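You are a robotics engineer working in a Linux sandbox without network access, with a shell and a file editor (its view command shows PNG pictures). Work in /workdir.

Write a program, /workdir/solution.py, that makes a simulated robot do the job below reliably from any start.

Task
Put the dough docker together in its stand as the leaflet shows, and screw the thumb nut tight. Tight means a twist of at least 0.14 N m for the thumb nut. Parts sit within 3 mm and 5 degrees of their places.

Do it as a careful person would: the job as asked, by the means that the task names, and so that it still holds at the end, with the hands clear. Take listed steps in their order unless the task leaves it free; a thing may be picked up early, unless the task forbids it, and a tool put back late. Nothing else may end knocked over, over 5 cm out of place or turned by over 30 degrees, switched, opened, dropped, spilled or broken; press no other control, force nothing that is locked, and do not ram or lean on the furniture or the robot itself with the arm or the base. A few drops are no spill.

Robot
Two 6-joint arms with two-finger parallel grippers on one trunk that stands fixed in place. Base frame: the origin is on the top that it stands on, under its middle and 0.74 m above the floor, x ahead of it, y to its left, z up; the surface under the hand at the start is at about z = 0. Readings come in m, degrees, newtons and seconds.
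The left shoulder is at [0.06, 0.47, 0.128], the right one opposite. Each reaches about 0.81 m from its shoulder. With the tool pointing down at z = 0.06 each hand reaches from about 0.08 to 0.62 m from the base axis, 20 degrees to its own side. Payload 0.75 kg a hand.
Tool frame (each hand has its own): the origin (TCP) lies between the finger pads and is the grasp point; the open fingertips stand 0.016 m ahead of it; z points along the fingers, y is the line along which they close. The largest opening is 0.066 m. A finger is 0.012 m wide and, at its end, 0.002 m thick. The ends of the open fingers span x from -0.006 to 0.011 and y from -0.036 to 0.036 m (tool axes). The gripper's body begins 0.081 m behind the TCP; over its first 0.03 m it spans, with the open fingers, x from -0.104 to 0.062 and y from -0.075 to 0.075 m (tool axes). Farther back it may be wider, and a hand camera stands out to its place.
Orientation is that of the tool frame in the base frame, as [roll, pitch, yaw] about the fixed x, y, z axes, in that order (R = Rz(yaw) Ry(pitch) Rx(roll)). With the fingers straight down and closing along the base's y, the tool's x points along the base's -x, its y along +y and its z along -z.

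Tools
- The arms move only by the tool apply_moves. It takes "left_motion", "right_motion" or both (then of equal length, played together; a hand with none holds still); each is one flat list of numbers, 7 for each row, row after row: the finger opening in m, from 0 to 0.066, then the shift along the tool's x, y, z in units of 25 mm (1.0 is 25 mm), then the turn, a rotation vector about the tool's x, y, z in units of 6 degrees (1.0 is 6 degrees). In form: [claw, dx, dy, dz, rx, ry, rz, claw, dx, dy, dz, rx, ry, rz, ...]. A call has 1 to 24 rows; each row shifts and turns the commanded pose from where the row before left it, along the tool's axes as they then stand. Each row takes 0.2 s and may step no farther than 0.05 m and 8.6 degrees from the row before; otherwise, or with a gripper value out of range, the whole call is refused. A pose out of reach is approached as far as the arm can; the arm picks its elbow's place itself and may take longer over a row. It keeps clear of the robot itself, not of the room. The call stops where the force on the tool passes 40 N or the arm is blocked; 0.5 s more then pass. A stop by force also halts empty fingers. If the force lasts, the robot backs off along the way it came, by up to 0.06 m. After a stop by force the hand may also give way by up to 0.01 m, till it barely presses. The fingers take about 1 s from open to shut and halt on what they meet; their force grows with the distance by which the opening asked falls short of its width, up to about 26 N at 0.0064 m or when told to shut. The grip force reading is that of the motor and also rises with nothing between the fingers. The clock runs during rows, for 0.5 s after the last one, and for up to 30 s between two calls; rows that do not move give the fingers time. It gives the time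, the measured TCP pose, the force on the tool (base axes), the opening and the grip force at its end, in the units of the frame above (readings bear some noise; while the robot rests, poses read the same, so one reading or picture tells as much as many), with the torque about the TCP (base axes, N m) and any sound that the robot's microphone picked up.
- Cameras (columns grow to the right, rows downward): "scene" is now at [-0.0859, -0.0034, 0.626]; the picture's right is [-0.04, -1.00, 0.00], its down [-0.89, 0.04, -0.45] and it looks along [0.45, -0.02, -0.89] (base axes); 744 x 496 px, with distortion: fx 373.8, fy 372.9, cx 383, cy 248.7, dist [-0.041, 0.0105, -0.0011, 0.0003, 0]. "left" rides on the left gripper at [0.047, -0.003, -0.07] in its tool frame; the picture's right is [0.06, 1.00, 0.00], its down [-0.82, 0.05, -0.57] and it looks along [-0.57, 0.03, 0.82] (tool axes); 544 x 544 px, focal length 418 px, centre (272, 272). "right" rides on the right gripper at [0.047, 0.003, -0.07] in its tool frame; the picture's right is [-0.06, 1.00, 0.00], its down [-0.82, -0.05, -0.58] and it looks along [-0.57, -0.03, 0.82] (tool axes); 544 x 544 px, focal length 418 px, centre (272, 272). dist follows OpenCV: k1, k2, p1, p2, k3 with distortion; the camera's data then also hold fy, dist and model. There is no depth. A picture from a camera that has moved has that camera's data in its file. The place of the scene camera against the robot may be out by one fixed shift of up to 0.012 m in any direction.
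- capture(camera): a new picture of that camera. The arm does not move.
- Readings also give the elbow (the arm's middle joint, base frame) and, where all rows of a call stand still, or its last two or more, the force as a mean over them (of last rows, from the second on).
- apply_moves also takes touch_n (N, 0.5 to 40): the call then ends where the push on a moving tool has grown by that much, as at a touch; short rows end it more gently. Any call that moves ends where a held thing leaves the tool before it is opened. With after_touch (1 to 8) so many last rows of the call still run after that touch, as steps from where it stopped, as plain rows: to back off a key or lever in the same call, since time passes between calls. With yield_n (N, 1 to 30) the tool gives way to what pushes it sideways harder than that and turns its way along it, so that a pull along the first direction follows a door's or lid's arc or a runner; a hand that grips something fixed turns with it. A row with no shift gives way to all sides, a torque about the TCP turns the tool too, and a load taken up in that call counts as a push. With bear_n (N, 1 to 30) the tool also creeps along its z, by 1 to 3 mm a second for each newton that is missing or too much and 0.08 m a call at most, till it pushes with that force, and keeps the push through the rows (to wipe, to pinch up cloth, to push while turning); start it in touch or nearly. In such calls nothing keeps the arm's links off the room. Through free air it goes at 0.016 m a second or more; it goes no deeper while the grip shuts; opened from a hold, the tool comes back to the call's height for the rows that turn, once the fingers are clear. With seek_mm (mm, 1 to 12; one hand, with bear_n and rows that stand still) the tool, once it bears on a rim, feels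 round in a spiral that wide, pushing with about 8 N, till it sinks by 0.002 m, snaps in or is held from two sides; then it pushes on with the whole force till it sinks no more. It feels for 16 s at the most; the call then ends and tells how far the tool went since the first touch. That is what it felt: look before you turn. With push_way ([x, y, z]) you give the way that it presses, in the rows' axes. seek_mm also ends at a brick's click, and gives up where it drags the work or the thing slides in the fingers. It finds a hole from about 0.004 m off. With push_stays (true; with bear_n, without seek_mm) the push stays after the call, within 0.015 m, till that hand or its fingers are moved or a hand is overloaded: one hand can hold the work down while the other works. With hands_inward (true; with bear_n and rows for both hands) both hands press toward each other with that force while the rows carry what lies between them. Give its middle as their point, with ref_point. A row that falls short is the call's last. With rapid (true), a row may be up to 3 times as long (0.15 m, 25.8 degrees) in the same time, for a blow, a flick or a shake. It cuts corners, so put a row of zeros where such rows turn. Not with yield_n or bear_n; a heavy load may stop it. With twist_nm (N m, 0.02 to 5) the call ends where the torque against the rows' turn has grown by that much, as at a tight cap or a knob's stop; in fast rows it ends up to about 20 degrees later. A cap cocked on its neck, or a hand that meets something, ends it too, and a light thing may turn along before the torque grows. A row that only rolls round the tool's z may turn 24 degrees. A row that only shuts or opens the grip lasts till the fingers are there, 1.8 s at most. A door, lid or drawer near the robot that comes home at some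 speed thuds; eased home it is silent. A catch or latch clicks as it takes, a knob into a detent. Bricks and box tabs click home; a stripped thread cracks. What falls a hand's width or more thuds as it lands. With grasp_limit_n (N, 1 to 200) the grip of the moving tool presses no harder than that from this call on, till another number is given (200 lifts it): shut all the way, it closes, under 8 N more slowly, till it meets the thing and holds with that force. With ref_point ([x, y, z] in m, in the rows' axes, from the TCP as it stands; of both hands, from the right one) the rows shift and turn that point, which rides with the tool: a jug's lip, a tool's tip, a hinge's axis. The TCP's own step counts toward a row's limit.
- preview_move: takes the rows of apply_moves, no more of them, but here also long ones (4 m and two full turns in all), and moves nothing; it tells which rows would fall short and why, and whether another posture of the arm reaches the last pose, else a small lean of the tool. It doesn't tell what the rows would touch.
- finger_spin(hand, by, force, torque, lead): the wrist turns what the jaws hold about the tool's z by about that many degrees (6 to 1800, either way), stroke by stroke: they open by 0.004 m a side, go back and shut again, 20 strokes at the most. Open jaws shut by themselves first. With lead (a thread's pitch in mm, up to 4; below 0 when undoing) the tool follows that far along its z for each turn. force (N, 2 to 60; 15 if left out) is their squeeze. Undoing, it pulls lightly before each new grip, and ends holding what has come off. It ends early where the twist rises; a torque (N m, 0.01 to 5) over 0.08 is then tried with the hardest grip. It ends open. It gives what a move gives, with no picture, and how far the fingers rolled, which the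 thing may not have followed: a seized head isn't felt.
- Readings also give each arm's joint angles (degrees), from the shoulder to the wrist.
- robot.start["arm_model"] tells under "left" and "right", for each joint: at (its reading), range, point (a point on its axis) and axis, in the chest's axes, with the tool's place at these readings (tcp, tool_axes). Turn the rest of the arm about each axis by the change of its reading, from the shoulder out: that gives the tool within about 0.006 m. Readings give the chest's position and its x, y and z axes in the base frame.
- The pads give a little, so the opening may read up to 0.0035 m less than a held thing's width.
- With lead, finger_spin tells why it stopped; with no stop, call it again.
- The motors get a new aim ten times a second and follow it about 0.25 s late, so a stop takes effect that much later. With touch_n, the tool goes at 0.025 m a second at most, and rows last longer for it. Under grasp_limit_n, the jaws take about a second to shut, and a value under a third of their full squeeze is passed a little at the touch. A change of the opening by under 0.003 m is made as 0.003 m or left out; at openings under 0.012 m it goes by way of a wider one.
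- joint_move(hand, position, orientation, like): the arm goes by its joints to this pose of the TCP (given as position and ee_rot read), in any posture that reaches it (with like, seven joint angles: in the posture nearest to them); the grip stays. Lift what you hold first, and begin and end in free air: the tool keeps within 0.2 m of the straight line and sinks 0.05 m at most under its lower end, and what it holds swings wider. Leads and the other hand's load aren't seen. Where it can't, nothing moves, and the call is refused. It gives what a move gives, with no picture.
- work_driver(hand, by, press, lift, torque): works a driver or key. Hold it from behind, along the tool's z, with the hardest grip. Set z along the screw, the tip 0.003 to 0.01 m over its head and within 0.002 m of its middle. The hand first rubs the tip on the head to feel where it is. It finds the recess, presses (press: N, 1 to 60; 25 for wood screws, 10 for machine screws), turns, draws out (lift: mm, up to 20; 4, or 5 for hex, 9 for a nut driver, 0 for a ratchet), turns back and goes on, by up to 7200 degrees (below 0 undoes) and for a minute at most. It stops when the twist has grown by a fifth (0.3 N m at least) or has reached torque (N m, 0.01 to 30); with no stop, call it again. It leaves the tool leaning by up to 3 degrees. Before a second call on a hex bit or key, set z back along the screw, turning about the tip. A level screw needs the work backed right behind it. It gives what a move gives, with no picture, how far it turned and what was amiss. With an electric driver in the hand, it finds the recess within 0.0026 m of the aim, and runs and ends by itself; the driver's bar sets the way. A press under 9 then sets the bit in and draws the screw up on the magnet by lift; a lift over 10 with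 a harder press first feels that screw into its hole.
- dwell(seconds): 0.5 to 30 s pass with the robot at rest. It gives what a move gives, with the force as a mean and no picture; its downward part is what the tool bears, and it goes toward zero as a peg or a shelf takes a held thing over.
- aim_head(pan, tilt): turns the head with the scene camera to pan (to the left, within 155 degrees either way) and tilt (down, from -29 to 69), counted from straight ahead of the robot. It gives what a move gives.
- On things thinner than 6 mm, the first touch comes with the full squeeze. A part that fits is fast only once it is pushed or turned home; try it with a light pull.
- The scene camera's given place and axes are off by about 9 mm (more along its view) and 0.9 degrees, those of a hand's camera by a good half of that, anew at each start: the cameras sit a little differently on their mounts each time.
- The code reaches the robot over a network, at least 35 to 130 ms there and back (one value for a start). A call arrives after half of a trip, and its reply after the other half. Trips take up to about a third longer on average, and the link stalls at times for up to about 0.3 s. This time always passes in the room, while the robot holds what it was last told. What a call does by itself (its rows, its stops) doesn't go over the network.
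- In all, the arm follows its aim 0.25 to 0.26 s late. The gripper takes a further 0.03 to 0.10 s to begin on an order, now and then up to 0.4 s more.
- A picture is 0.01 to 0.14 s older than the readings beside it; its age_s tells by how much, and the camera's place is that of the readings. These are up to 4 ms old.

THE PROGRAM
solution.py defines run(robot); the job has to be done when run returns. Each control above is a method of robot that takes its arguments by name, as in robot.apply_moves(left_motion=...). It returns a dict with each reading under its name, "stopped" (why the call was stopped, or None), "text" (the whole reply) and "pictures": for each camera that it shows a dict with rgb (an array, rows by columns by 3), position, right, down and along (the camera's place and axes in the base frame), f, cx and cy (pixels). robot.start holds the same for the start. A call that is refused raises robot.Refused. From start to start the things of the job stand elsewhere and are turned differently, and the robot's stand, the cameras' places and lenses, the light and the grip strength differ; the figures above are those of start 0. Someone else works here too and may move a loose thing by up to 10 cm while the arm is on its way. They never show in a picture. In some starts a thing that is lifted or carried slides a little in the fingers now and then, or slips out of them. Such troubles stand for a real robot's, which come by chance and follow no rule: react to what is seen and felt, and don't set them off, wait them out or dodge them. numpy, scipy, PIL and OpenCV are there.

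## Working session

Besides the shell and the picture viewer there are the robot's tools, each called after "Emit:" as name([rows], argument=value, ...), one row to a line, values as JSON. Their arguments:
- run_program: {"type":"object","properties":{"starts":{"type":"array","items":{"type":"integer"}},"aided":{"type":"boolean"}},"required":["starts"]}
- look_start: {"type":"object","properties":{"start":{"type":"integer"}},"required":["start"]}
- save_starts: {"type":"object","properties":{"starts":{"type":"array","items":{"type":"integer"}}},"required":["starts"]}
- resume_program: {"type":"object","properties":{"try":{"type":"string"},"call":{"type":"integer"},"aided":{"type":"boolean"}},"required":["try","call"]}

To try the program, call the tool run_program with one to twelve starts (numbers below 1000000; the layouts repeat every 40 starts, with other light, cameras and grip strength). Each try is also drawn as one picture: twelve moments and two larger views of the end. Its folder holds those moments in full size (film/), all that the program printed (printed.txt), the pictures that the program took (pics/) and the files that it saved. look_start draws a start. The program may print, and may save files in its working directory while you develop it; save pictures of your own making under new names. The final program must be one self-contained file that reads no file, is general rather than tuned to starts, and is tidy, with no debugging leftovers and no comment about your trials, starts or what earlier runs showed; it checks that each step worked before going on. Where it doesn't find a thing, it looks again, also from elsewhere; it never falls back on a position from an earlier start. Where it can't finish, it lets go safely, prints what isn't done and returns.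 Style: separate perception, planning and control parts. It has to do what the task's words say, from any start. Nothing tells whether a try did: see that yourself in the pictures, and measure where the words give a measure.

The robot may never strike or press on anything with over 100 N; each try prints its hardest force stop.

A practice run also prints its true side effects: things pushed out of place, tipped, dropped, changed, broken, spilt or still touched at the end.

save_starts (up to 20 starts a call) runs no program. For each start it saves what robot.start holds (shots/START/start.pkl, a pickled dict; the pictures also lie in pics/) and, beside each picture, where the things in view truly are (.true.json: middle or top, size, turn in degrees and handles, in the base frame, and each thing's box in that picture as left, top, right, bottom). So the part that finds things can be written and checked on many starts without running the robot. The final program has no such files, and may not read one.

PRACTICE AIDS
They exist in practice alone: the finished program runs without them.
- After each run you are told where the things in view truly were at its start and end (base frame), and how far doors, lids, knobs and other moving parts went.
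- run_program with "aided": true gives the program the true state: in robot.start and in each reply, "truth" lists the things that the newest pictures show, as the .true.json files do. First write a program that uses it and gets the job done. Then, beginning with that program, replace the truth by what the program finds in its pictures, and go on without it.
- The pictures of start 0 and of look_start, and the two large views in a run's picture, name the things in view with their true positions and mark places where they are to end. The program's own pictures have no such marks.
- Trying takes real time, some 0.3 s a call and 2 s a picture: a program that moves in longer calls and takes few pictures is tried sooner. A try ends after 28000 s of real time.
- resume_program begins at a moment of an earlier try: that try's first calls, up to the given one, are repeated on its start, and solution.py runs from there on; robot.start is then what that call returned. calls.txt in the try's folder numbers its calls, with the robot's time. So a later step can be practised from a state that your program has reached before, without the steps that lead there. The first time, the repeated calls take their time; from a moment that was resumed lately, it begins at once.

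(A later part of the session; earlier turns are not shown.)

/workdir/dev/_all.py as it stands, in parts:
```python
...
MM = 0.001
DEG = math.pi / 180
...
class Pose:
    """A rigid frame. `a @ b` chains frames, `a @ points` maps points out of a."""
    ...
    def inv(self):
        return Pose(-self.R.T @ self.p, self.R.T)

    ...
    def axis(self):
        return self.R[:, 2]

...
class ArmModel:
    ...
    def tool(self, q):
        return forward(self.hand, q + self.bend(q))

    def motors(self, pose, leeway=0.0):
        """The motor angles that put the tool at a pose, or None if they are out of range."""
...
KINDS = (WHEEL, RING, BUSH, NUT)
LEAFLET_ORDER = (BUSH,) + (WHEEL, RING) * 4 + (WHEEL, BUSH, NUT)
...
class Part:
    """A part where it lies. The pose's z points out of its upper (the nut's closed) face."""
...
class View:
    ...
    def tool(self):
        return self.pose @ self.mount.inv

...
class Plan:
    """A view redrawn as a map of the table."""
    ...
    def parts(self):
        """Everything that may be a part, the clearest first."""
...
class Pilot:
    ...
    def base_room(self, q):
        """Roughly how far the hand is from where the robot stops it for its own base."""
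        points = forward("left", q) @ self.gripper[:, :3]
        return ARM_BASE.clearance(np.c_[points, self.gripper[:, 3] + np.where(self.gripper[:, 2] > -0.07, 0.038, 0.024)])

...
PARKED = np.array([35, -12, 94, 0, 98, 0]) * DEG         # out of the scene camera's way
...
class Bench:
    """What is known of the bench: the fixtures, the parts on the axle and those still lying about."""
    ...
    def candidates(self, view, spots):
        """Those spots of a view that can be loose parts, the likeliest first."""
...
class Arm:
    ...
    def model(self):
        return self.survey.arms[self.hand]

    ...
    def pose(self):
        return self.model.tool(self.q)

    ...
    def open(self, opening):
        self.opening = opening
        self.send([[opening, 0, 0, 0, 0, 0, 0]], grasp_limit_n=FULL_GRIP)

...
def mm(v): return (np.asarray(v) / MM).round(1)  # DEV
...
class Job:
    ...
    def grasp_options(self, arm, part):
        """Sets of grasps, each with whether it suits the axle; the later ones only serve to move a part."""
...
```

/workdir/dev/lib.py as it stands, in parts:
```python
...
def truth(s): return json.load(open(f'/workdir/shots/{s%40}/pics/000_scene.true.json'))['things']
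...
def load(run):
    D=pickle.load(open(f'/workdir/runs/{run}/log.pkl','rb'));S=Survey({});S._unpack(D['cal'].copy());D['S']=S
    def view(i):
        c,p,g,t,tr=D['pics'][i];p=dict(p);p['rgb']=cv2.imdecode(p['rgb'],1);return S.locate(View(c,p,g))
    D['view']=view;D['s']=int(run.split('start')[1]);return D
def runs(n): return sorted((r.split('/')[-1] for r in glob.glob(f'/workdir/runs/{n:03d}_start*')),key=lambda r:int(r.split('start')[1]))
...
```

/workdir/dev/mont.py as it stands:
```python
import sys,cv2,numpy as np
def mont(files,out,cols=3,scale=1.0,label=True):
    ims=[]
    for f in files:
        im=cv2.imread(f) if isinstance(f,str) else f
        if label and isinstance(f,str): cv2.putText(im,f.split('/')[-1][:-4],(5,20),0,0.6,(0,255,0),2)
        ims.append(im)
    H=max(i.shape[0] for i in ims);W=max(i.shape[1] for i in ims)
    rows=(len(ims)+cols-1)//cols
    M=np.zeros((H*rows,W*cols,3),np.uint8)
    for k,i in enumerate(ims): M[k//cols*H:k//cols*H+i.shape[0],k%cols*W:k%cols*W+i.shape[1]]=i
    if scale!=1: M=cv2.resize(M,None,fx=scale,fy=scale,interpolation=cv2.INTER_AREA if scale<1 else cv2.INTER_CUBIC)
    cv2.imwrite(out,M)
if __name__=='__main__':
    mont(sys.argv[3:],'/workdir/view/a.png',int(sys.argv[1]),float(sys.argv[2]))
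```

View /workdir/view/a.png

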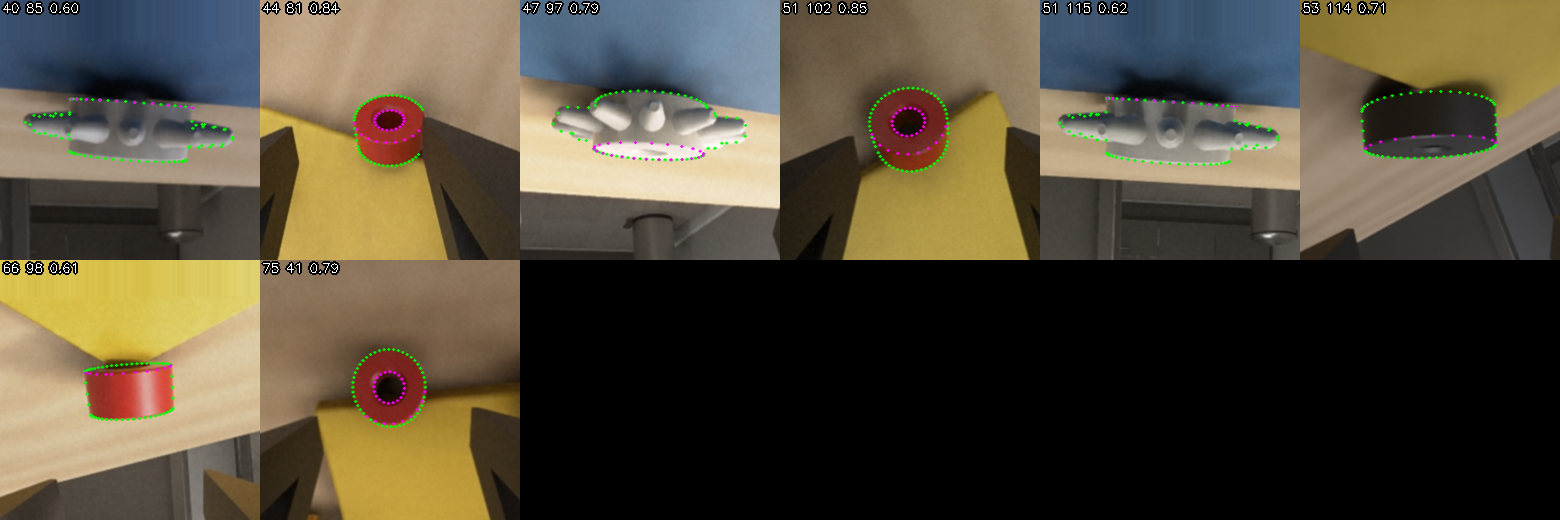

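```bash
cd /workdir/dev; for s in 44 70; do echo "=== $s"; grep -E "=====|SETBACK|GAVE|tip|grasp|lay|inspect|SEARCH" ../runs/019_start$s/say.txt | cut -c1-130 | tail -48; done; grep -h "out of reach" -B6 ../runs/019_start{47,70}/say.txt | cut -c1-150 | head -40
```

```text
=== 44
524 #85   grasp True 37.0 [ 66.   9. 116.   5.  78.  13.]
538 #88   tip [1.9 0.2 0. ] 29.0
564 #91 ===== 7 pin wheel [-11.5 293.5  14. ] s0.49 loose 5
572 #93 inspect left [-11.3 292.3  14.2] off [ 0.2 -1.2  0.2] tilt 0 s0.78 2
577 #93   grasp False 62.0 [ 71.  -4. 143.  35.  72.  52.]
585 #94 SETBACK the fingers missed the pin wheel
591 #95 ===== 7 pin wheel [-32.5 301.   14. ] s0.47 loose 5
599 #97 inspect left [-30.2 302.3  10.6] off [ 2.3  1.3 -3.4] tilt 8 s0.87 2
604 #97 SETBACK the right arm finds no way
604 #98 ===== 7 pin wheel [236.  200.5  14. ] s0.51 loose 5
615 #100 inspect left [232.2 198.4  13.9] off [-3.8 -2.1 -0.1] tilt 0 s0.76 2
617 #100   grasp True 66.0 [ 49.  -3. 130.  18.  46. 113.]
631 #103   tip [ 2.3 -0.8  0. ] 17.3
655 #106 ===== 8 spacer ring [ -11.5 -200.    14. ] s0.49 loose 4
663 #108 inspect right [ -11.  -199.3   13.1] off [ 0.5  0.7 -0.9] tilt 0 s0.87 2
666 #108   grasp True 37.0 [ 72.  -1. 140.  51.  58.  53.]
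678 #111   tip [1.8 0.5 0. ] 22.8
704 #114 ===== 9 pin wheel [-32.5 301.   14. ] s0.47 loose 3
712 #116 inspect left [-30.4 301.9  10.7] off [ 2.1  0.9 -3.3] tilt 8 s0.88 2
716 #116 SETBACK the right arm finds no way
716 #117 ===== 9 pin wheel [-32.5 301.   14. ] s0.47 loose 3
724 #119 inspect left [-30.5 302.2  10.6] off [ 2.   1.2 -3.4] tilt 8 s0.88 2
729 #119 SETBACK the right arm finds no way
729 #120 ===== 9 pin wheel [-32.5 301.   14. ] s0.47 loose 3
737 #122 inspect left [-30.3 302.2  10.5] off [ 2.2  1.2 -3.5] tilt 8 s0.88 2
742 #122 SETBACK the right arm finds no way
742 #123 ===== 9 pin wheel [-32.5 301.   14. ] s0.47 loose 3
750 #125 inspect left [-30.3 302.   10.6] off [ 2.2  1.  -3.4] tilt 8 s0.89 2
755 #125 SETBACK the right arm finds no way
755 #126 ===== 9 pin wheel [-32.5 301.   14. ] s0.47 loose 3
763 #128 inspect left [-30.4 302.1  10.5] off [ 2.1  1.1 -3.5] tilt 8 s0.88 2
768 #128 SETBACK the right arm finds no way
768 #129 ===== 9 pin wheel [-32.5 301.   14. ] s0.47 loose 3
776 #131 inspect left [-30.2 301.9  10.6] off [ 2.3  0.9 -3.4] tilt 8 s0.87 2
780 #131 SETBACK the right arm finds no way
780 #132 ===== 9 pin wheel [-32.5 301.   14. ] s0.47 loose 3
789 #134 inspect left [-30.3 302.2  10.6] off [ 2.2  1.2 -3.4] tilt 8 s0.88 2
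793 #134 SETBACK the right arm finds no way
793 #135 ===== 9 pin wheel [-32.5 301.   14. ] s0.47 loose 3
802 #137 inspect left [-30.5 302.   10.5] off [ 2.   1.  -3.5] tilt 8 s0.88 2
806 #137 SETBACK the right arm finds no way
806 #138 ===== 9 pin wheel [-32.5 301.   14. ] s0.47 loose 3
814 #140 inspect left [-30.3 302.2  10.7] off [ 2.2  1.2 -3.3] tilt 8 s0.88 2
819 #140 SETBACK the right arm finds no way
819 #141 ===== 9 pin wheel [-32.5 301.   14. ] s0.47 loose 3
827 #143 inspect left [-30.2 302.2  10.7] off [ 2.3  1.2 -3.3] tilt 8 s0.88 2
832 #143 SETBACK the right arm finds no way
832 #143 GAVE UP the pin wheel could not be put on
=== 70
936 #231   tip [3.5 6.9 0. ] 0.5
938 #232   tip [-7. -7.  0.] 0.0
940 #233   tip [-7.2 -7.   0. ] 0.0
943 #234   tip [-7.1 -6.9  0. ] 0.0
947 #235 SETBACK the pin wheel does not go on the axle
950 #235 lay down [164.3 304.3  15. ] tilt 0
973 #239 ===== 1 pin wheel [170. 304.  14.] s0.63 loose 11
982 #241 inspect left [168.4 304.5  14.1] off [-1.6  0.5  0.1] tilt 0 s0.60 2
985 #241   grasp True 66.0 [  71.  -29.  154.  -14.   49. -112.]
988 #242 SETBACK the left arm was stopped: out of reach
995 #243 ===== 1 pin wheel [ 24.5 215.5  14. ] s0.71 loose 11
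1004 #245 inspect left [ 23.7 214.   14.1] off [-0.8 -1.5  0.1] tilt 0 s0.67 2
1006 #245   grasp False 62.0 [ 67.  -9. 145.  47.  55.  61.]
1017 #247 lay down [146.  223.3  15. ] tilt 0
1026 #248 ===== 1 pin wheel [149.  221.5  14. ] s0.80 loose 11
1035 #250 inspect left [147.2 221.5  14.2] off [-1.8 -0.   0.2] tilt 0 s0.62 2
1039 #250   grasp True 66.0 [ 68.   4. 122.   6.  70.   7.]
1058 #253   tip [2.1 7.1 0. ] 1.6
1060 #254   tip [5.  6.7 0. ] 1.0
1062 #255   tip [-7.  -7.1  0. ] 0.0
1064 #256   tip [-6.8 -7.   0. ] 0.0
1067 #257   tip [-7. -7.  0.] 0.0
1070 #258   tip [-7. -7.  0.] 0.0
1080 #260   tip [1.7 7.2 0. ] 1.4
1082 #261   tip [5.4 7.2 0. ] 1.3
1084 #262   tip [-1.   7.2  0. ] 1.2
1087 #263   tip [-7. -7.  0.] 0.0
1089 #264   tip [-7.1 -6.9  0. ] 0.0
1092 #265   tip [-6.9 -7.   0. ] 0.0
1102 #267   tip [1.7 6.8 0. ] 1.1
1105 #268   tip [5.3 7.1 0. ] 1.0
1107 #269   tip [3.9 7.1 0. ] 0.7
1110 #270   tip [-7. -7.  0.] 0.0
1112 #271   tip [-7.1 -6.9  0. ] 0.0
1115 #272   tip [-6.8 -7.   0. ] 0.0
1125 #274   tip [5.1 0.7 0. ] 1.4
1127 #275   tip [5.  6.5 0. ] 1.0
1130 #276   tip [2.3 7.1 0. ] 0.5
1132 #277   tip [-6.9 -7.   0. ] 0.0
1135 #278   tip [-7.2 -6.9  0. ] 0.0
1138 #279   tip [-7. -7.  0.] 0.0
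1142 #280 SETBACK the pin wheel does not go on the axle
1146 #280 lay down [162.8 223.   15. ] tilt 0
1168 #284 ===== 1 pin wheel [  5.  299.5  14. ] s0.50 loose 11
1176 #286 inspect left [  3.7 295.5  14.1] off [-1.3 -4.   0.1] tilt 0 s0.74 2
1178 #286   grasp False 62.0 [ 66.  -3. 143.  36.  73.  32.]
1188 #288 lay down [ 97.  305.6  15.8] tilt 0
1193 #288 GAVE UP the pin wheel could not be put on
584 #96   grasp False 62.0 [  71.  -14.  156.   58.   54. -137.]
585 #97   again [-0.3  0.6 -0.1] s0.23
585 #97 SETBACK the pin wheel is no longer where it was
592 #98 ===== 9 pin wheel [-26.5 251.5  14. ] s0.37 loose 3
600 #100 inspect left [-25.8 253.2  12.1] off [ 0.7  1.7 -1.9] tilt 21 s0.81 2
600 #100   not allowed left [ 67. -12. 157.  59.  56.  37.]
608 #100 SETBACK the left arm was stopped: out of reach
--
962 #237 stack [ 0.4 -2.5  0.3] s0.15 sight 31
966 #238 stack [-1.7 -0.5  1.1] s0.17 sight 32
973 #239 ===== 1 pin wheel [170. 304.  14.] s0.63 loose 11
982 #241 inspect left [168.4 304.5  14.1] off [-1.6  0.5  0.1] tilt 0 s0.60 2
985 #241   grasp True 66.0 [  71.  -29.  154.  -14.   49. -112.]
986 #242   again [-0.2 -0.1  2.1] s0.64
988 #242 SETBACK the left arm was stopped: out of reach
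```

```bash
cd /workdir/dev; python3 ev.py 19 F | cut -c1-220; grep -A12 "#93 inspect" ../runs/019_start44/say.txt | cut -c1-150
```

```text
40 #82 | 7 pin wheel [-25. 212.5 14.  26  | False 62.0 [ 67 3 144 61 66 -152.] | ag [ 0.9 -0.1 -0.8] s0.38 |   |  |  | in wheel is no longer where it was
44 #65 | 5 pin wheel [ 0.5 181. 14.  0 s | False 62.0 [ 71 -5 145 59 50 58.] | ag [0. 0.3 1.1] s0.81 | 51.5  41.3  -0.0 | p[ 2.8 -0.1 13.8]  40.9  -0.3 s0.77 gap 51.2 | ] tilt 0 | 
44 #78 | 6 spacer ring [ 29. -164. 14.  41  | False 31.0 [ 70 -7 147 63 42 96.] | ag [ 0.5 0.3 -1. ] s0.68 | 20.2  73.2  0.0 | p[ 1.8 -0. 14.2]  72.1  -0.1 s0.83 gap 19.5 |  tilt 30 | 
44 #91 | 7 pin wheel [-11.5 293.5 14.  0 s | False 62.0 [ 71 -4 143 35 72 52.] | ag [-0.1 0.3 1.1] s0.80 | 17.8  40.4  11.1 |  |  | the fingers missed the pin wheel
47 #94 | 9 pin wheel [-26.5 251.5 14.  21  | False 62.0 [ 71 -14 156 58 54 -137.] | ag [-0.3 0.6 -0.1] s0.23 |   |  |  | in wheel is no longer where it was
50 #86 | 7 pin wheel [ 36.5 193. 14.  0 s | False 62.0 [ 68 -7 143 43 51 64.] | ag [-0.8 -0.3 -0.3] s0.65 | 51.4  32.6  0.6 | p[ 3.6 -0. 13.2]  33.7  0.2 s0.63 gap 51.2 | ] tilt 0 | 
50 #99 | 8 spacer ring [ 3.5 -317. 14.  36  | False 31.0 [ 74 -13 148 29 67 -6.] | ag [-0.3 -0.8 -0.4] s0.77 | 19.7  57.5  -0.3 | p[ 2.4 0. 13.8]  58.5  -0.4 s0.86 gap 19.1 |  tilt 15 | 
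50 #112 | 9 pin wheel [ 5. 280. 14.  0 s | False 62.0 [ 72 2 137 28 75 29.] | ag [-0.5 0.5 -0.6] s0.69 | 51.7  40.9  0.1 | p[ 3.2 -0.1 13.3]  41.2  -0.5 s0.72 gap 51.2 | ] tilt 0 | 
51 #74 | 6 spacer ring [ 146. -326. 14.  89  | False 31.0 [ 52 -33 156 9 51 -36.] | ag [-0.1 0.2 -0.3] s0.82 | 20.6  81.7  0.2 | p[ 3.9 -0.1 13.9]  81.6  0.2 s0.84 gap 19.9 |  tilt 30 | 
51 #99 | 8 spacer ring [ 5. -320. 14.  45  | False 31.0 [ 71 -20 152 30 66 -11.] | ag [-0.3 -0.3 -1.5] s0.66 | 20.6  56.9  -0.2 | p[ 3.8 0. 15. ]  57.1  0.3 s0.84 gap 19.9 |  tilt 15 | 
51 #112 | 9 pin wheel [-26.5 199. 14.  25  | False 62.0 [ 69 8 136 60 68 -144.] | ag [-0.4 0.3 -0.8] s0.29 |   |  |  | in wheel is no longer where it was
53 #96 | 9 pin wheel [ -1. 242.5 14.  0 s | False 62.0 [ 68 -3 142 41 65 45.] | ag [-0.1 0.5 0.4] s0.84 | 51.7  41.0  0.1 | p[ 2.5 -0.1 12. ]  40.6  -0.6 s0.80 gap 51.2 | ] tilt 0 | 
53 #111 | 10 end bush [ -17.5 -162.5 14.  21  | False 42.0 [ 71 8 137 65 59 -120.] | ag [ 1.3 0.3 -0.8] s0.13 |   |  |  | end bush is no longer where it was
65 #185 | 7 pin wheel [ 11. 221.5 14.  0 s | False 62.0 [ 66 -2 141 46 63 41.] | ag [-0.1 -0.1 1.9] s0.66 | 51.3  41.3  0.1 | p[ 4.7 -0.1 14.3]  40.3  0.4 s0.70 gap 51.3 | ] tilt 0 | 
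65 #198 | 8 spacer ring [ -35.5 -264.5 1  39  | False 31.0 [ 72 -9 151 50 61 44.] | ag [-0.4 0.1 -0.6] s0.84 | 20.5  81.3  -0.2 | p[ 1.2 -0. 12.2]  81.1  0.2 s0.82 gap 19.8 |  tilt 30 | 
66 #69 | 6 spacer ring [ -13. -302. 14.  45  | False 31.0 [ 70 -1 144 36 75 35.] | ag [-0.6 -0.4 -0.5] s0.79 | 20.4  89.4  -0.0 | p[ 0.2 -0.1 12.3]  88.6  -0.2 s0.78 gap 19.6 |  tilt 45 | 
66 #82 | 7 pin wheel [ 32. 187. 14.  0 s | False 62.0 [ 70 -9 144 50 46 71.] | ag [-0.3 0.8 0.6] s0.68 | 51.4  32.8  0.2 | p[ 4.1 -0. 13.7]  32.3  -0.5 s0.69 gap 51.1 | ] tilt 0 | 
66 #95 | 8 spacer ring [ -29.5 -179. 14  38  | False 31.0 [ 72 -1 147 72 54 -135.] | ag [ 0.6 -0.4 -0.4] s0.32 |   |  |  | cer ring is no longer where it was
66 #111 | 8 spacer ring [ -29.5 -179. 14  37  | False 31.0 [ 72 -1 147 73 54 -136.] | ag [ 0.1 -0.2 0. ] s0.34 |   |  |  | cer ring is no longer where it was
66 #115 | 8 spacer ring [ -29.5 -179. 14  38  | False 31.0 [ 71 5 139 62 63 -130.] | ag [ 0.7 -0.7 -0.5] s0.33 |   |  |  | cer ring is no longer where it was
70 #243 | 1 pin wheel [ 24.5 215.5 14.  0 s | False 62.0 [ 67 -9 145 47 55 61.] | ag [-0.6 0.2 0.7] s0.65 | 51.6  33.6  -0.3 | p[ 2.5 0. 13. ]  33.7  -0.4 s0.66 gap 51.3 | ] tilt 0 | 
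70 #284 | 1 pin wheel [ 5. 299.5 14.  0 s | False 62.0 [ 66 -3 143 36 73 32.] | ag [-0.6 0.7 0.1] s0.72 | 51.6  41.2  -0.1 | p[ 3.6 0. 12.7]  41.2  -0.2 s0.69 gap 51.3 | ] tilt 0 | 
75 #46 | 3 pin wheel [ 39.5 242.5 14.  0 s | False 62.0 [ 63 -19 155 44 47 69.] | ag [-0.2 1.2 1.7] s0.68 | 51.5  32.7  -0.0 | p[ 4.1 0.1 12.2]  33.3  0.7 s0.65 gap 51.2 | ] tilt 0 | 
75 #67 | 5 pin wheel [ 23. 137.5 14.  17  | False 62.0 [ 70 8 130 49 56 48.] | ag [-0.8 -0.6 0.1] s0.78 | 51.5  57.2  0.1 | p[ 3.1 0.1 12.6]  57.8  0.0 s0.71 gap 51.2 |  tilt 15 | 
572 #93 inspect left [-11.3 292.3  14.2] off [ 0.2 -1.2  0.2] tilt 0 s0.78 2
572 #93   not allowed left [ 67.  -9. 149.  40.  67.  40.]
572 #93   not allowed left [ 74. -40. 153.  37.  66.  87.]
572 #93   not allowed left [  70.  -12.  149.   39.   67. -136.]
572 #93   not allowed left [  64.   -5.  148.   42.   72. -145.]
572 #93   not allowed left [  59.    1.  147.   44.   76. -152.]
572 #93   not allowed left [ 67.  -9. 149.  40.  67.  40.]
572 #93   not allowed left [ 74. -40. 153.  37.  66.  87.]
572 #93   not allowed left [  70.  -12.  149.   39.   67. -136.]
572 #93   not allowed left [  64.   -5.  148.   42.   72. -145.]
577 #93   grasp False 62.0 [ 71.  -4. 143.  35.  72.  52.]
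578 #94   again [-0.1  0.3  1.1] s0.80
580 #94   settle [-0.1  0.9 -2.   0.  -0.4  0.2]
```

```bash
cd /workdir/dev; cat > t24.py <<'EOF'
from lib import *
import _all
_all.say=lambda *a:None
class A: pass
for run in runs(19):
    if run.endswith('71'): continue
    D=load(run);S=D['S'];seen=set();B=Bench(S);J=Job(None);J.bench=B
    for r in D['rec']:
        if r['tag']=='inspect' and r['support']>0.5:
            kind=[k for k in KINDS if k.name==r['kind']][0];p=Part(kind,Pose(*r['pose']))
            key=tuple((p.pose.p[:2]/0.01).round())
            if key in seen or p.pose.p[0]>0.02 and p.tilt<0.1: continue
            seen.add(key)
            a=A();a.hand=D['pics'][r['pic']][0];a.q=PARKED;a.model=S.arms[a.hand];t=time.time();out=[]
            for i,(ok,pil,opts) in enumerate(J.grasp_options(a,p)):
                L=list(itertools.islice(opts,12))
                br=[pil.base_room(a.model.motors(v.tool)) for v in L]
                if L:
                    h=Part(p.kind,L[0].tool.inv@p.pose)
                    out.append('%d: n%d room %.0f/%.0f lean %.0f roll %.0f cam%+.1f z%.1f'%(i,len(L),br[0]/MM,max(br)/MM,math.atan2(h.pose.axis[0],-h.pose.axis[2])/DEG,math.asin(h.pose.axis[1])/DEG,L[0].tool.R[2,0],h.pose.p[2]/MM))
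                    if max(br)>0.008: break
            print(run[-2:],p.kind.name[:4],mm(p.pose.p[:2]),'t%.0f'%(p.tilt/DEG),p.pose.axis.round(2),'dq1 %.1f'%(a.model.errors[0]/DEG),'|',' ; '.join(out) or 'NONE','%.1fs'%(time.time()-t))
EOF
python3 t24.py
```

```text
40 end  [  89.9 -158.8] t19 [0.01 0.32 0.95] dq1 1.2 | 0: n3 room 86/86 lean 36 roll 0 cam+0.3 z13.6 0.2s
40 pin  [ -8.8 301.2] t0 [0. 0. 1.] dq1 -0.1 | 2: n6 room -3/-2 lean 39 roll 0 cam+0.6 z12.9 ; 3: n12 room -3/4 lean 39 roll 0 cam+0.6 z12.9 0.5s
40 pin  [-22.4 211. ] t26 [-0.43  0.01  0.9 ] dq1 -0.1 | 2: n3 room 60/61 lean 69 roll 0 cam+0.7 z12.5 0.1s
44 spac [ 205.  -328.6] t89 [-0.01  1.    0.02] dq1 -0.2 | 0: n1 room 74/74 lean 41 roll 0 cam-0.7 z14.3 0.1s
44 spac [ 149.7 -325. ] t34 [ 0.   -0.55  0.83] dq1 -0.2 | 0: n12 room 15/24 lean 41 roll 0 cam+0.1 z12.5 0.2s
44 pin  [  0.4 179.8] t0 [0. 0. 1.] dq1 0.0 | 2: n8 room 75/111 lean 45 roll 0 cam+0.7 z12.9 0.2s
44 spac [  29.8 -165.4] t41 [-0.01  0.66  0.75] dq1 -0.2 | 2: n12 room 82/122 lean 63 roll 0 cam+0.4 z12.7 0.4s
44 pin  [-11.3 292.3] t0 [ 0. -0.  1.] dq1 0.0 | 2: n5 room 3/5 lean 39 roll 0 cam+0.6 z12.9 ; 3: n12 room 3/25 lean 39 roll 0 cam+0.6 z12.9 0.5s
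44 pin  [-30.2 302.3] t8 [-0.14 -0.02  0.99] dq1 0.0 | 3: n4 room -10/12 lean 51 roll 0 cam+0.7 z12.5 0.4s
44 spac [ -11.  -199.3] t0 [-0. -0.  1.] dq1 -0.2 | 0: n3 room 78/93 lean 41 roll -0 cam+0.7 z14.2 0.1s
47 pin  [217.3 137.3] t21 [-0.   -0.37  0.93] dq1 -0.1 | 0: n4 room 200/206 lean 15 roll 0 cam-0.1 z12.5 0.2s
47 pin  [-25.8 253. ] t21 [-0.36 -0.    0.93] dq1 -0.1 | 2: n3 room 10/13 lean 63 roll -0 cam+0.7 z12.5 0.2s
50 spac [ 295.9 -257.5] t89 [ 0.95 -0.3   0.01] dq1 -0.5 | 0: n4 room 178/189 lean 41 roll 0 cam-0.7 z12.5 0.1s
50 spac [   5.1 -318. ] t36 [-0.05 -0.59  0.81] dq1 -0.5 | 2: n3 room 11/17 lean 63 roll 0 cam+0.5 z13.6 0.3s
50 pin  [  4.8 276.5] t0 [-0. -0.  1.] dq1 -0.6 | 2: n11 room 25/26 lean 45 roll -0 cam+0.7 z13.1 0.2s
50 end  [   7.2 -241.4] t0 [0. 0. 1.] dq1 -0.5 | 0: n12 room 38/75 lean 36 roll 0 cam+0.6 z14.7 0.2s
51 spac [ 251.8 -297.8] t45 [0.7  0.01 0.71] dq1 1.7 | 0: n12 room 88/113 lean 41 roll 0 cam-0.1 z13.4 0.2s
51 spac [ 147.4 -326.8] t89 [-0.07 -1.    0.02] dq1 1.7 | 2: n12 room 10/38 lean 99 roll 0 cam+0.2 z12.5 0.3s
51 spac [   6.1 -323.1] t45 [-0.   -0.7   0.71] dq1 1.7 | 2: n12 room 11/21 lean 69 roll -0 cam+0.5 z12.7 0.3s
51 pin  [-24.1 197.2] t25 [-0.43 -0.01  0.9 ] dq1 0.5 | 2: n2 room 93/93 lean 69 roll -0 cam+0.7 z12.5 0.1s
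53 spac [ 234.4 -177.2] t43 [0.69 0.02 0.73] dq1 -1.5 | 0: n6 room 179/189 lean 41 roll -0 cam-0.0 z14.0 0.2s
53 pin  [ -1.4 240.7] t0 [0. 0. 1.] dq1 -0.2 | 2: n11 room 42/71 lean 39 roll 0 cam+0.6 z13.0 0.2s
53 end  [ -15.2 -160.9] t21 [-0.02  0.35  0.94] dq1 -1.5 | 2: n2 room 110/129 lean -63 roll 0 cam-0.7 z13.9 0.3s
65 end  [ 105.  -175.7] t31 [0.01 0.52 0.85] dq1 -0.0 | 0: n4 room 99/109 lean 36 roll -0 cam+0.1 z12.5 0.2s
65 pin  [  9.7 219.3] t0 [0. 0. 1.] dq1 -0.4 | 2: n12 room 61/88 lean 39 roll -0 cam+0.6 z12.9 0.2s
65 spac [ -33.9 -264.8] t39 [-0.62 -0.01  0.78] dq1 -0.0 | 2: n5 room 21/21 lean 81 roll 0 cam+0.7 z12.7 0.3s
66 end  [ 221.  -299.7] t22 [ 0.05 -0.37  0.93] dq1 0.9 | 0: n12 room 54/78 lean 24 roll -0 cam+0.0 z12.5 0.2s
66 spac [ 122.4 -312.2] t41 [ 0.1  -0.65  0.75] dq1 0.9 | 0: n10 room 3/10 lean 41 roll -0 cam+0.0 z12.5 0.2s
66 spac [ -10.4 -301.4] t45 [-0.69 -0.13  0.71] dq1 0.9 | 2: n7 room 19/19 lean 87 roll -0 cam+0.7 z12.7 0.2s
66 spac [ -27.8 -178.9] t38 [-0.55  0.27  0.79] dq1 0.9 | 2: n3 room 80/118 lean -87 roll -0 cam-0.8 z12.5 0.2s
70 pin  [  3.7 295.5] t0 [ 0. -0.  1.] dq1 1.2 | 2: n7 room 15/18 lean 39 roll 0 cam+0.6 z13.0 0.2s
75 spac [ 305. -239.] t39 [ 0.63 -0.    0.78] dq1 1.0 | 0: n12 room 158/184 lean 41 roll 0 cam+0.0 z12.5 0.2s
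75 pin  [ 26.7 136.2] t17 [-0.29 -0.    0.96] dq1 -1.4 | 2: n9 room 128/167 lean 57 roll 0 cam+0.6 z12.5 0.2s
```

```bash
cd /workdir/dev; ls ../runs/019_start70; grep -n -i "reach" ../runs/019_start{47,70}/calls.txt | cut -c1-300 | head; grep -n -E " 98[5-9]\.| 60[5-9]\." ../runs/019_start70/calls.txt | cut -c1-200| head -20; grep -h -i "short" ../runs/020*/say.txt ../runs/020*/printed.txt | cut -c1-330 | sort | uniq -c | sort -rn | head -8
```

```text
calls.txt
film
film.png
log.pkl
pics
printed.txt
say.txt
solution.py
556:556 606.6 s apply_moves
557:557 607.7 s dwell
558:558 607.8 s capture
559:559 608.0 s preview_move
915:915 985.4 s apply_moves
916:916 986.5 s dwell
917:917 986.6 s capture
918:918 987.8 s apply_moves
919:919 989.2 s apply_movesgrep: ../runs/020*/say.txt: No such file or directory
```

```bash
cd /workdir/dev; ls ../runs | tail -5; cat exp/e5.py | head -50; ls ../runs/020*; head -c 1500 ../runs/020*/printed.txt; sed -n 556,564p ../runs/019_start47/calls.txt
```

```text
019_start70
019_start71
019_start75
020_start40
020_start64
def run(robot):
    rng=np.random.default_rng(int(abs(robot.start['left_position'][0])*1e4))
    S=Survey({});out=[]
    arms={h:Arm(robot,h,S) for h in HANDS}
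    for h in ('left','right'):
        a=arms[h];a.follow([np.array([55,-12,92,0,100,0])*DEG]);a.synchronise()
        n=0
        while n<(450 if h=='left' else 150):
            p=np.array([rng.uniform(-0.07,0.15),rng.uniform(0.2,0.38)*(1 if h=='left' else -1),rng.uniform(0.012,0.07)])
            az=rng.uniform(0,2*math.pi);lean=rng.uniform(15,72)*DEG
            R=rot(heading(az)*lean)@tool_attitude(rng.uniform(0,2*math.pi),0)
            if abs(R[2,1])>0.45: continue
            q=inverse(h,Pose(p-R@PINCH,R))
            if q is None or not(np.all(q>np.array([20,-50,25,-170,5,-175])*DEG) and np.all(q<np.array([76,68,179,170,130,175])*DEG)) or q[2]<135*DEG: continue
            n+=1
            q1=q.copy();q1[1]=-15*DEG;q1[2]=100*DEG
            path=[a.q+(q1-a.q)*s for s in np.linspace(0.1,1,10)]+[q1+(q-q1)*s for s in np.linspace(0,1,13)[1:]]
            rows=rows_between(a.aim,[forward(h,x) for x in path],0.05)
            try: t=robot.preview_move(**{h+'_motion':flattened(rows)})['text']
            except robot.Refused as e: t='REF '+str(e)
            out.append((h,q,t))
    pickle.dump((out,robot.start['arm_model']),open('prev.pkl','wb'))
../runs/020_start40:
calls.txt
film
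film.png
pics
prev.pkl
printed.txt
solution.py

../runs/020_start64:
calls.txt
film
film.png
pics
prev.pkl
printed.txt
solution.py
==> ../runs/020_start40/printed.txt <==

==> ../runs/020_start64/printed.txt <==
556 668.5 s dwell
557 668.6 s capture
558 669.0 s preview_move
559 670.3 s apply_moves
560 671.4 s dwell
561 671.4 s capture
562 672.5 s preview_move
563 672.7 s preview_move
564 678.3 s apply_moves
```

```bash
cd /workdir/dev; python3 - <<'EOF'
import pickle,re,collections
o,_=pickle.load(open('../runs/020_start40/prev.pkl','rb'))
c=collections.Counter(re.sub(r'[-\d.]+','#',t)[:420] for h,q,t in o)
for k,v in c.most_common(6): print(v,k)
print([t for h,q,t in o if 'fall short' in t][:2])
EOF
grep -n -E "^[0-9]+ 60[0-9]\." ../runs/019_start47/calls.txt
```

```text
328 every row is in reach
77 left hand would fall short: row # (row #: the arm would meet the robot's body; short by # m and # degrees; no clear posture reaches the last pose from here; it does with the tool turned by [#, #, #] degrees about the base axes)
51 left hand would fall short: row #, # (row #: the arm would meet the robot's body; short by # m and # degrees; no clear posture reaches the last pose from here)
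40 left hand would fall short: row # (row #: the arm would meet the robot's body; short by # m and # degrees; no clear posture reaches the last pose from here)
25 right hand would fall short: row # (row #: the arm would meet the robot's body; short by # m and # degrees; no clear posture reaches the last pose from here; it does with the tool turned by [#, #, #] degrees about the base axes)
22 left hand would fall short: row #, #, # (row #: the arm would meet the robot's body; short by # m and # degrees; no clear posture reaches the last pose from here)
["left hand would fall short: row 21, 22 (row 21: the arm would meet the robot's body; short by 0.02 m and 3.0 degrees; no clear posture reaches the last pose from here)", "left hand would fall short: row 21, 22 (row 21: the arm would meet the robot's body; short by 0.037 m and 3.0 degrees; no clear posture reaches the last pose from here)"]
508:508 600.7 s preview_move
509:509 600.9 s preview_move
510:510 606.3 s apply_moves
511:511 607.9 s apply_moves
512:512 608.7 s joint_move
513:513 608.8 s preview_move
```

```bash
cd /workdir/dev; cat > t25.py <<'EOF'
from lib import *
import _all,collections
_all.say=lambda *a:None
from multiprocessing import Pool
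cv2.setNumThreads(1)
def job(run):
    D=load(run);S=D['S'];B=Bench(S);out=[]
    sc=[i for i,p in enumerate(D['pics']) if p[0]=='scene'][1:]
    for i in sc[::max(1,len(sc)//4)]:
        tr=[]
        for j in range(max(0,i-3),min(len(D['pics']),i+2)): tr+=D['pics'][j][4] or []
        if not tr: continue
        tr+=truth(D['s'])
        v=D['view'](i)
        B.mounted=list(LEAFLET_ORDER[:max([0]+[r['n']+1 for r in D['rec'] if r['tag']=='stack' and r['pic']<i and r['support']>0.42])])
        for sp in B.candidates(v,Plan(v).parts()):
            ok=any(t['name']==sp.kind.name and np.linalg.norm(np.array(t['centre'])[:2]-sp.pose.p[:2])<0.02 for t in tr)
            out.append((sp.kind.name,ok,sp.support,run[-2:],i,mm(sp.pose.p[:2])))
    return out
if __name__=='__main__':
    with Pool(2) as p: R=sum(p.map(job,[r for r in runs(19) if not r.endswith('71')]),[])
    for k in KINDS:
        T=sorted([r for r in R if r[0]==k.name and r[1]],key=lambda r:r[2]);F=sorted([r for r in R if r[0]==k.name and not r[1]],key=lambda r:-r[2])
        print(k.name,len(T),'true low',[(round(r[2],2),r[3],r[4]) for r in T[:8]]);print('   false',len(F),[(round(r[2],2),r[3],r[4],r[5].round().tolist()) for r in F[:10]])
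EOF
OMP_NUM_THREADS=1 python3 t25.py
```

```text
pin wheel 141 true low [(0.36, '47', 105), (0.36, '47', 54), (0.36, '47', 86), (0.36, '47', 19), (0.37, '47', 121), (0.41, '51', 124), (0.41, '51', 99), (0.41, '51', 144)]
   false 497 [(0.1, '40', 19, [-14.0, -344.0]), (0.1, '40', 110, [-13.0, -344.0]), (0.09, '40', 82, [-13.0, -344.0]), (0.09, '40', 53, [-14.0, -344.0]), (0.09, '40', 96, [-13.0, -344.0]), (0.09, '47', 19, [258.0, 235.0]), (0.09, '47', 121, [258.0, 234.0]), (0.08, '47', 86, [260.0, 310.0]), (0.08, '47', 54, [260.0, 254.0]), (0.08, '47', 86, [260.0, 248.0])]
spacer ring 109 true low [(0.42, '47', 54), (0.42, '47', 19), (0.44, '40', 19), (0.46, '47', 54), (0.46, '47', 86), (0.46, '40', 53), (0.46, '44', 19), (0.47, '47', 19)]
   false 226 [(0.19, '51', 124, [188.0, -472.0]), (0.19, '51', 99, [188.0, -472.0]), (0.16, '51', 144, [186.0, -472.0]), (0.16, '51', 58, [186.0, -472.0]), (0.16, '51', 19, [186.0, -472.0]), (0.16, '65', 125, [182.0, -472.0]), (0.13, '65', 177, [180.0, -473.0]), (0.13, '65', 227, [180.0, -472.0]), (0.13, '65', 19, [180.0, -472.0]), (0.13, '65', 75, [180.0, -472.0])]
end bush 61 true low [(0.25, '47', 105), (0.25, '47', 86), (0.25, '47', 121), (0.26, '47', 19), (0.26, '47', 54), (0.28, '53', 19), (0.28, '53', 62), (0.28, '66', 19)]
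   false 181 [(0.08, '75', 51, [251.0, 43.0]), (0.07, '50', 19, [197.0, 34.0]), (0.06, '50', 52, [200.0, 34.0]), (0.05, '75', 51, [246.0, -18.0]), (0.05, '50', 52, [-2.0, 248.0]), (0.05, '50', 86, [196.0, 28.0]), (0.05, '50', 19, [-2.0, 248.0]), (0.05, '50', 86, [-2.0, 248.0]), (0.05, '50', 112, [-2.0, 248.0]), (0.05, '44', 19, [194.0, 37.0])]
thumb nut 59 true low [(0.08, '40', 82), (0.08, '40', 19), (0.08, '40', 96), (0.08, '40', 53), (0.08, '40', 110), (0.08, '65', 177), (0.08, '70', 91), (0.08, '65', 19)]
   false 3 [(0.03, '64', 88, [52.0, -202.0]), (0.03, '64', 80, [52.0, -202.0]), (0.03, '64', 94, [52.0, -203.0])]
```

```bash
cd /workdir/dev; (python3 ev.py 19 S; python3 ev.py 18 S) | grep wheel | awk -F'|' '{print $1,"|",$5,"|",$6,"|",$7,"|",$8}' | cut -c1-170 | head -90
```

```text
40 #79  |     |    |    |  the right arm finds no way
40 #82  |     |    |    |  in wheel is no longer where it was
40 #86  |     |    |    |  the right arm finds no way
40 #89  |     |    |    |  in wheel is no longer where it was
40 #93  |     |    |    |  the right arm finds no way
40 #96  |     |    |    |  in wheel is no longer where it was
40 #100  |     |    |    |  the right arm finds no way
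40 #103  |     |    |    |  in wheel is no longer where it was
40 #107  |     |    |    |  the right arm finds no way
40 #110  |     |    |    |  in wheel is no longer where it was
44 #28  |  49.8  16.2  0.2  |  thing left the tool; the commanded pose is now the measured one  |  ] tilt 0  |  anded pose is now the measured one
44 #91  |  17.8  40.4  11.1  |    |    |  the fingers missed the pin wheel
44 #95  |     |    |    |  the right arm finds no way
44 #114  |     |    |    |  the right arm finds no way
47 #94  |     |    |    |  in wheel is no longer where it was
47 #98  |     |    |    |  left arm was stopped: out of reach
47 #101  |     |    |    |  in wheel is no longer where it was
51 #28  |  50.1  15.9  1.4  |  p[ 2.4 4.4 12.9]  18.7  3.1 s0.47 gap 40.0  |  ] tilt 0  |  l does not sit well in the fingers
51 #112  |     |    |    |  in wheel is no longer where it was
64 #77  |     |    |    |   pin wheel where one seemed to lie
64 #80  |     |    |    |   pin wheel where one seemed to lie
64 #83  |     |    |    |   pin wheel where one seemed to lie
64 #86  |     |    |    |  the right arm finds no way
64 #88  |     |    |    |  the left arm finds no way
64 #89  |     |    |    |   pin wheel where one seemed to lie
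64 #92  |     |    |    |  the right arm finds no way
65 #28  |  49.9  16.4  -0.7  |  p[ 3. -0.1 13.4]  17.0  -1.5 s0.63 gap 49.5  |  ] tilt 0  |   pin wheel does not go on the axle
65 #64  |  49.9  15.1  1.4  |  p[ 3.6 0. 13.6]  16.4  0.9 s0.62 gap 49.7  |  ] tilt 0  |   pin wheel does not go on the axle
65 #100  |  50.1  14.4  0.6  |  p[ 4.1 -0.1 12.7]  15.1  0.7 s0.66 gap 49.9  |  ] tilt 0  |   pin wheel does not go on the axle
70 #30  |  49.9  13.7  0.3  |  p[ 2.6 -0. 13.1]  14.6  0.6 s0.65 gap 49.6  |  ] tilt 0  |  anded pose is now the measured one
70 #59  |  49.9  14.6  -0.0  |  p[ 3.3 -0.1 12. ]  16.0  0.3 s0.64 gap 49.3  |  ] tilt 0  |   pin wheel does not go on the axle
70 #95  |  49.9  15.1  0.3  |  p[ 1.9 -0. 12.5]  16.0  0.1 s0.63 gap 49.3  |  ] tilt 0  |   pin wheel does not go on the axle
70 #131  |  49.9  14.8  -0.1  |  p[ 3.4 -0. 12.6]  15.9  -0.1 s0.63 gap 49.3  |  ] tilt 0  |   pin wheel does not go on the axle
70 #167  |  50.2  15.6  0.3  |  p[ 3.8 0. 12.9]  16.2  -0.4 s0.67 gap 49.6  |  ] tilt 0  |   pin wheel does not go on the axle
70 #203  |  50.2  15.2  0.2  |  p[ 4. 0. 12.8]  16.1  -0.1 s0.67 gap 49.6  |  ] tilt 0  |   pin wheel does not go on the axle
70 #239  |     |    |    |  left arm was stopped: out of reach
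70 #248  |  49.9  14.9  -0.0  |  p[ 3.5 0. 12.6]  15.4  -0.6 s0.69 gap 49.3  |  ] tilt 0  |   pin wheel does not go on the axle
75 #88  |     |    |    |   pin wheel where one seemed to lie
75 #91  |     |    |    |   pin wheel where one seemed to lie
75 #94  |     |    |    |  the right arm finds no way
75 #95  |     |    |    |  the right arm finds no way
75 #96  |     |    |    |  the right arm finds no way
75 #97  |     |    |    |  the right arm finds no way
75 #98  |     |    |    |  the right arm finds no way
75 #99  |     |    |    |  the right arm finds no way
75 #100  |     |    |    |  the right arm finds no way
75 #101  |     |    |    |  the right arm finds no way
3 #81  |  49.8  21.4  -0.3  |  thing left the tool; the commanded pose is now the measured one  |    |  anded pose is now the measured one
```

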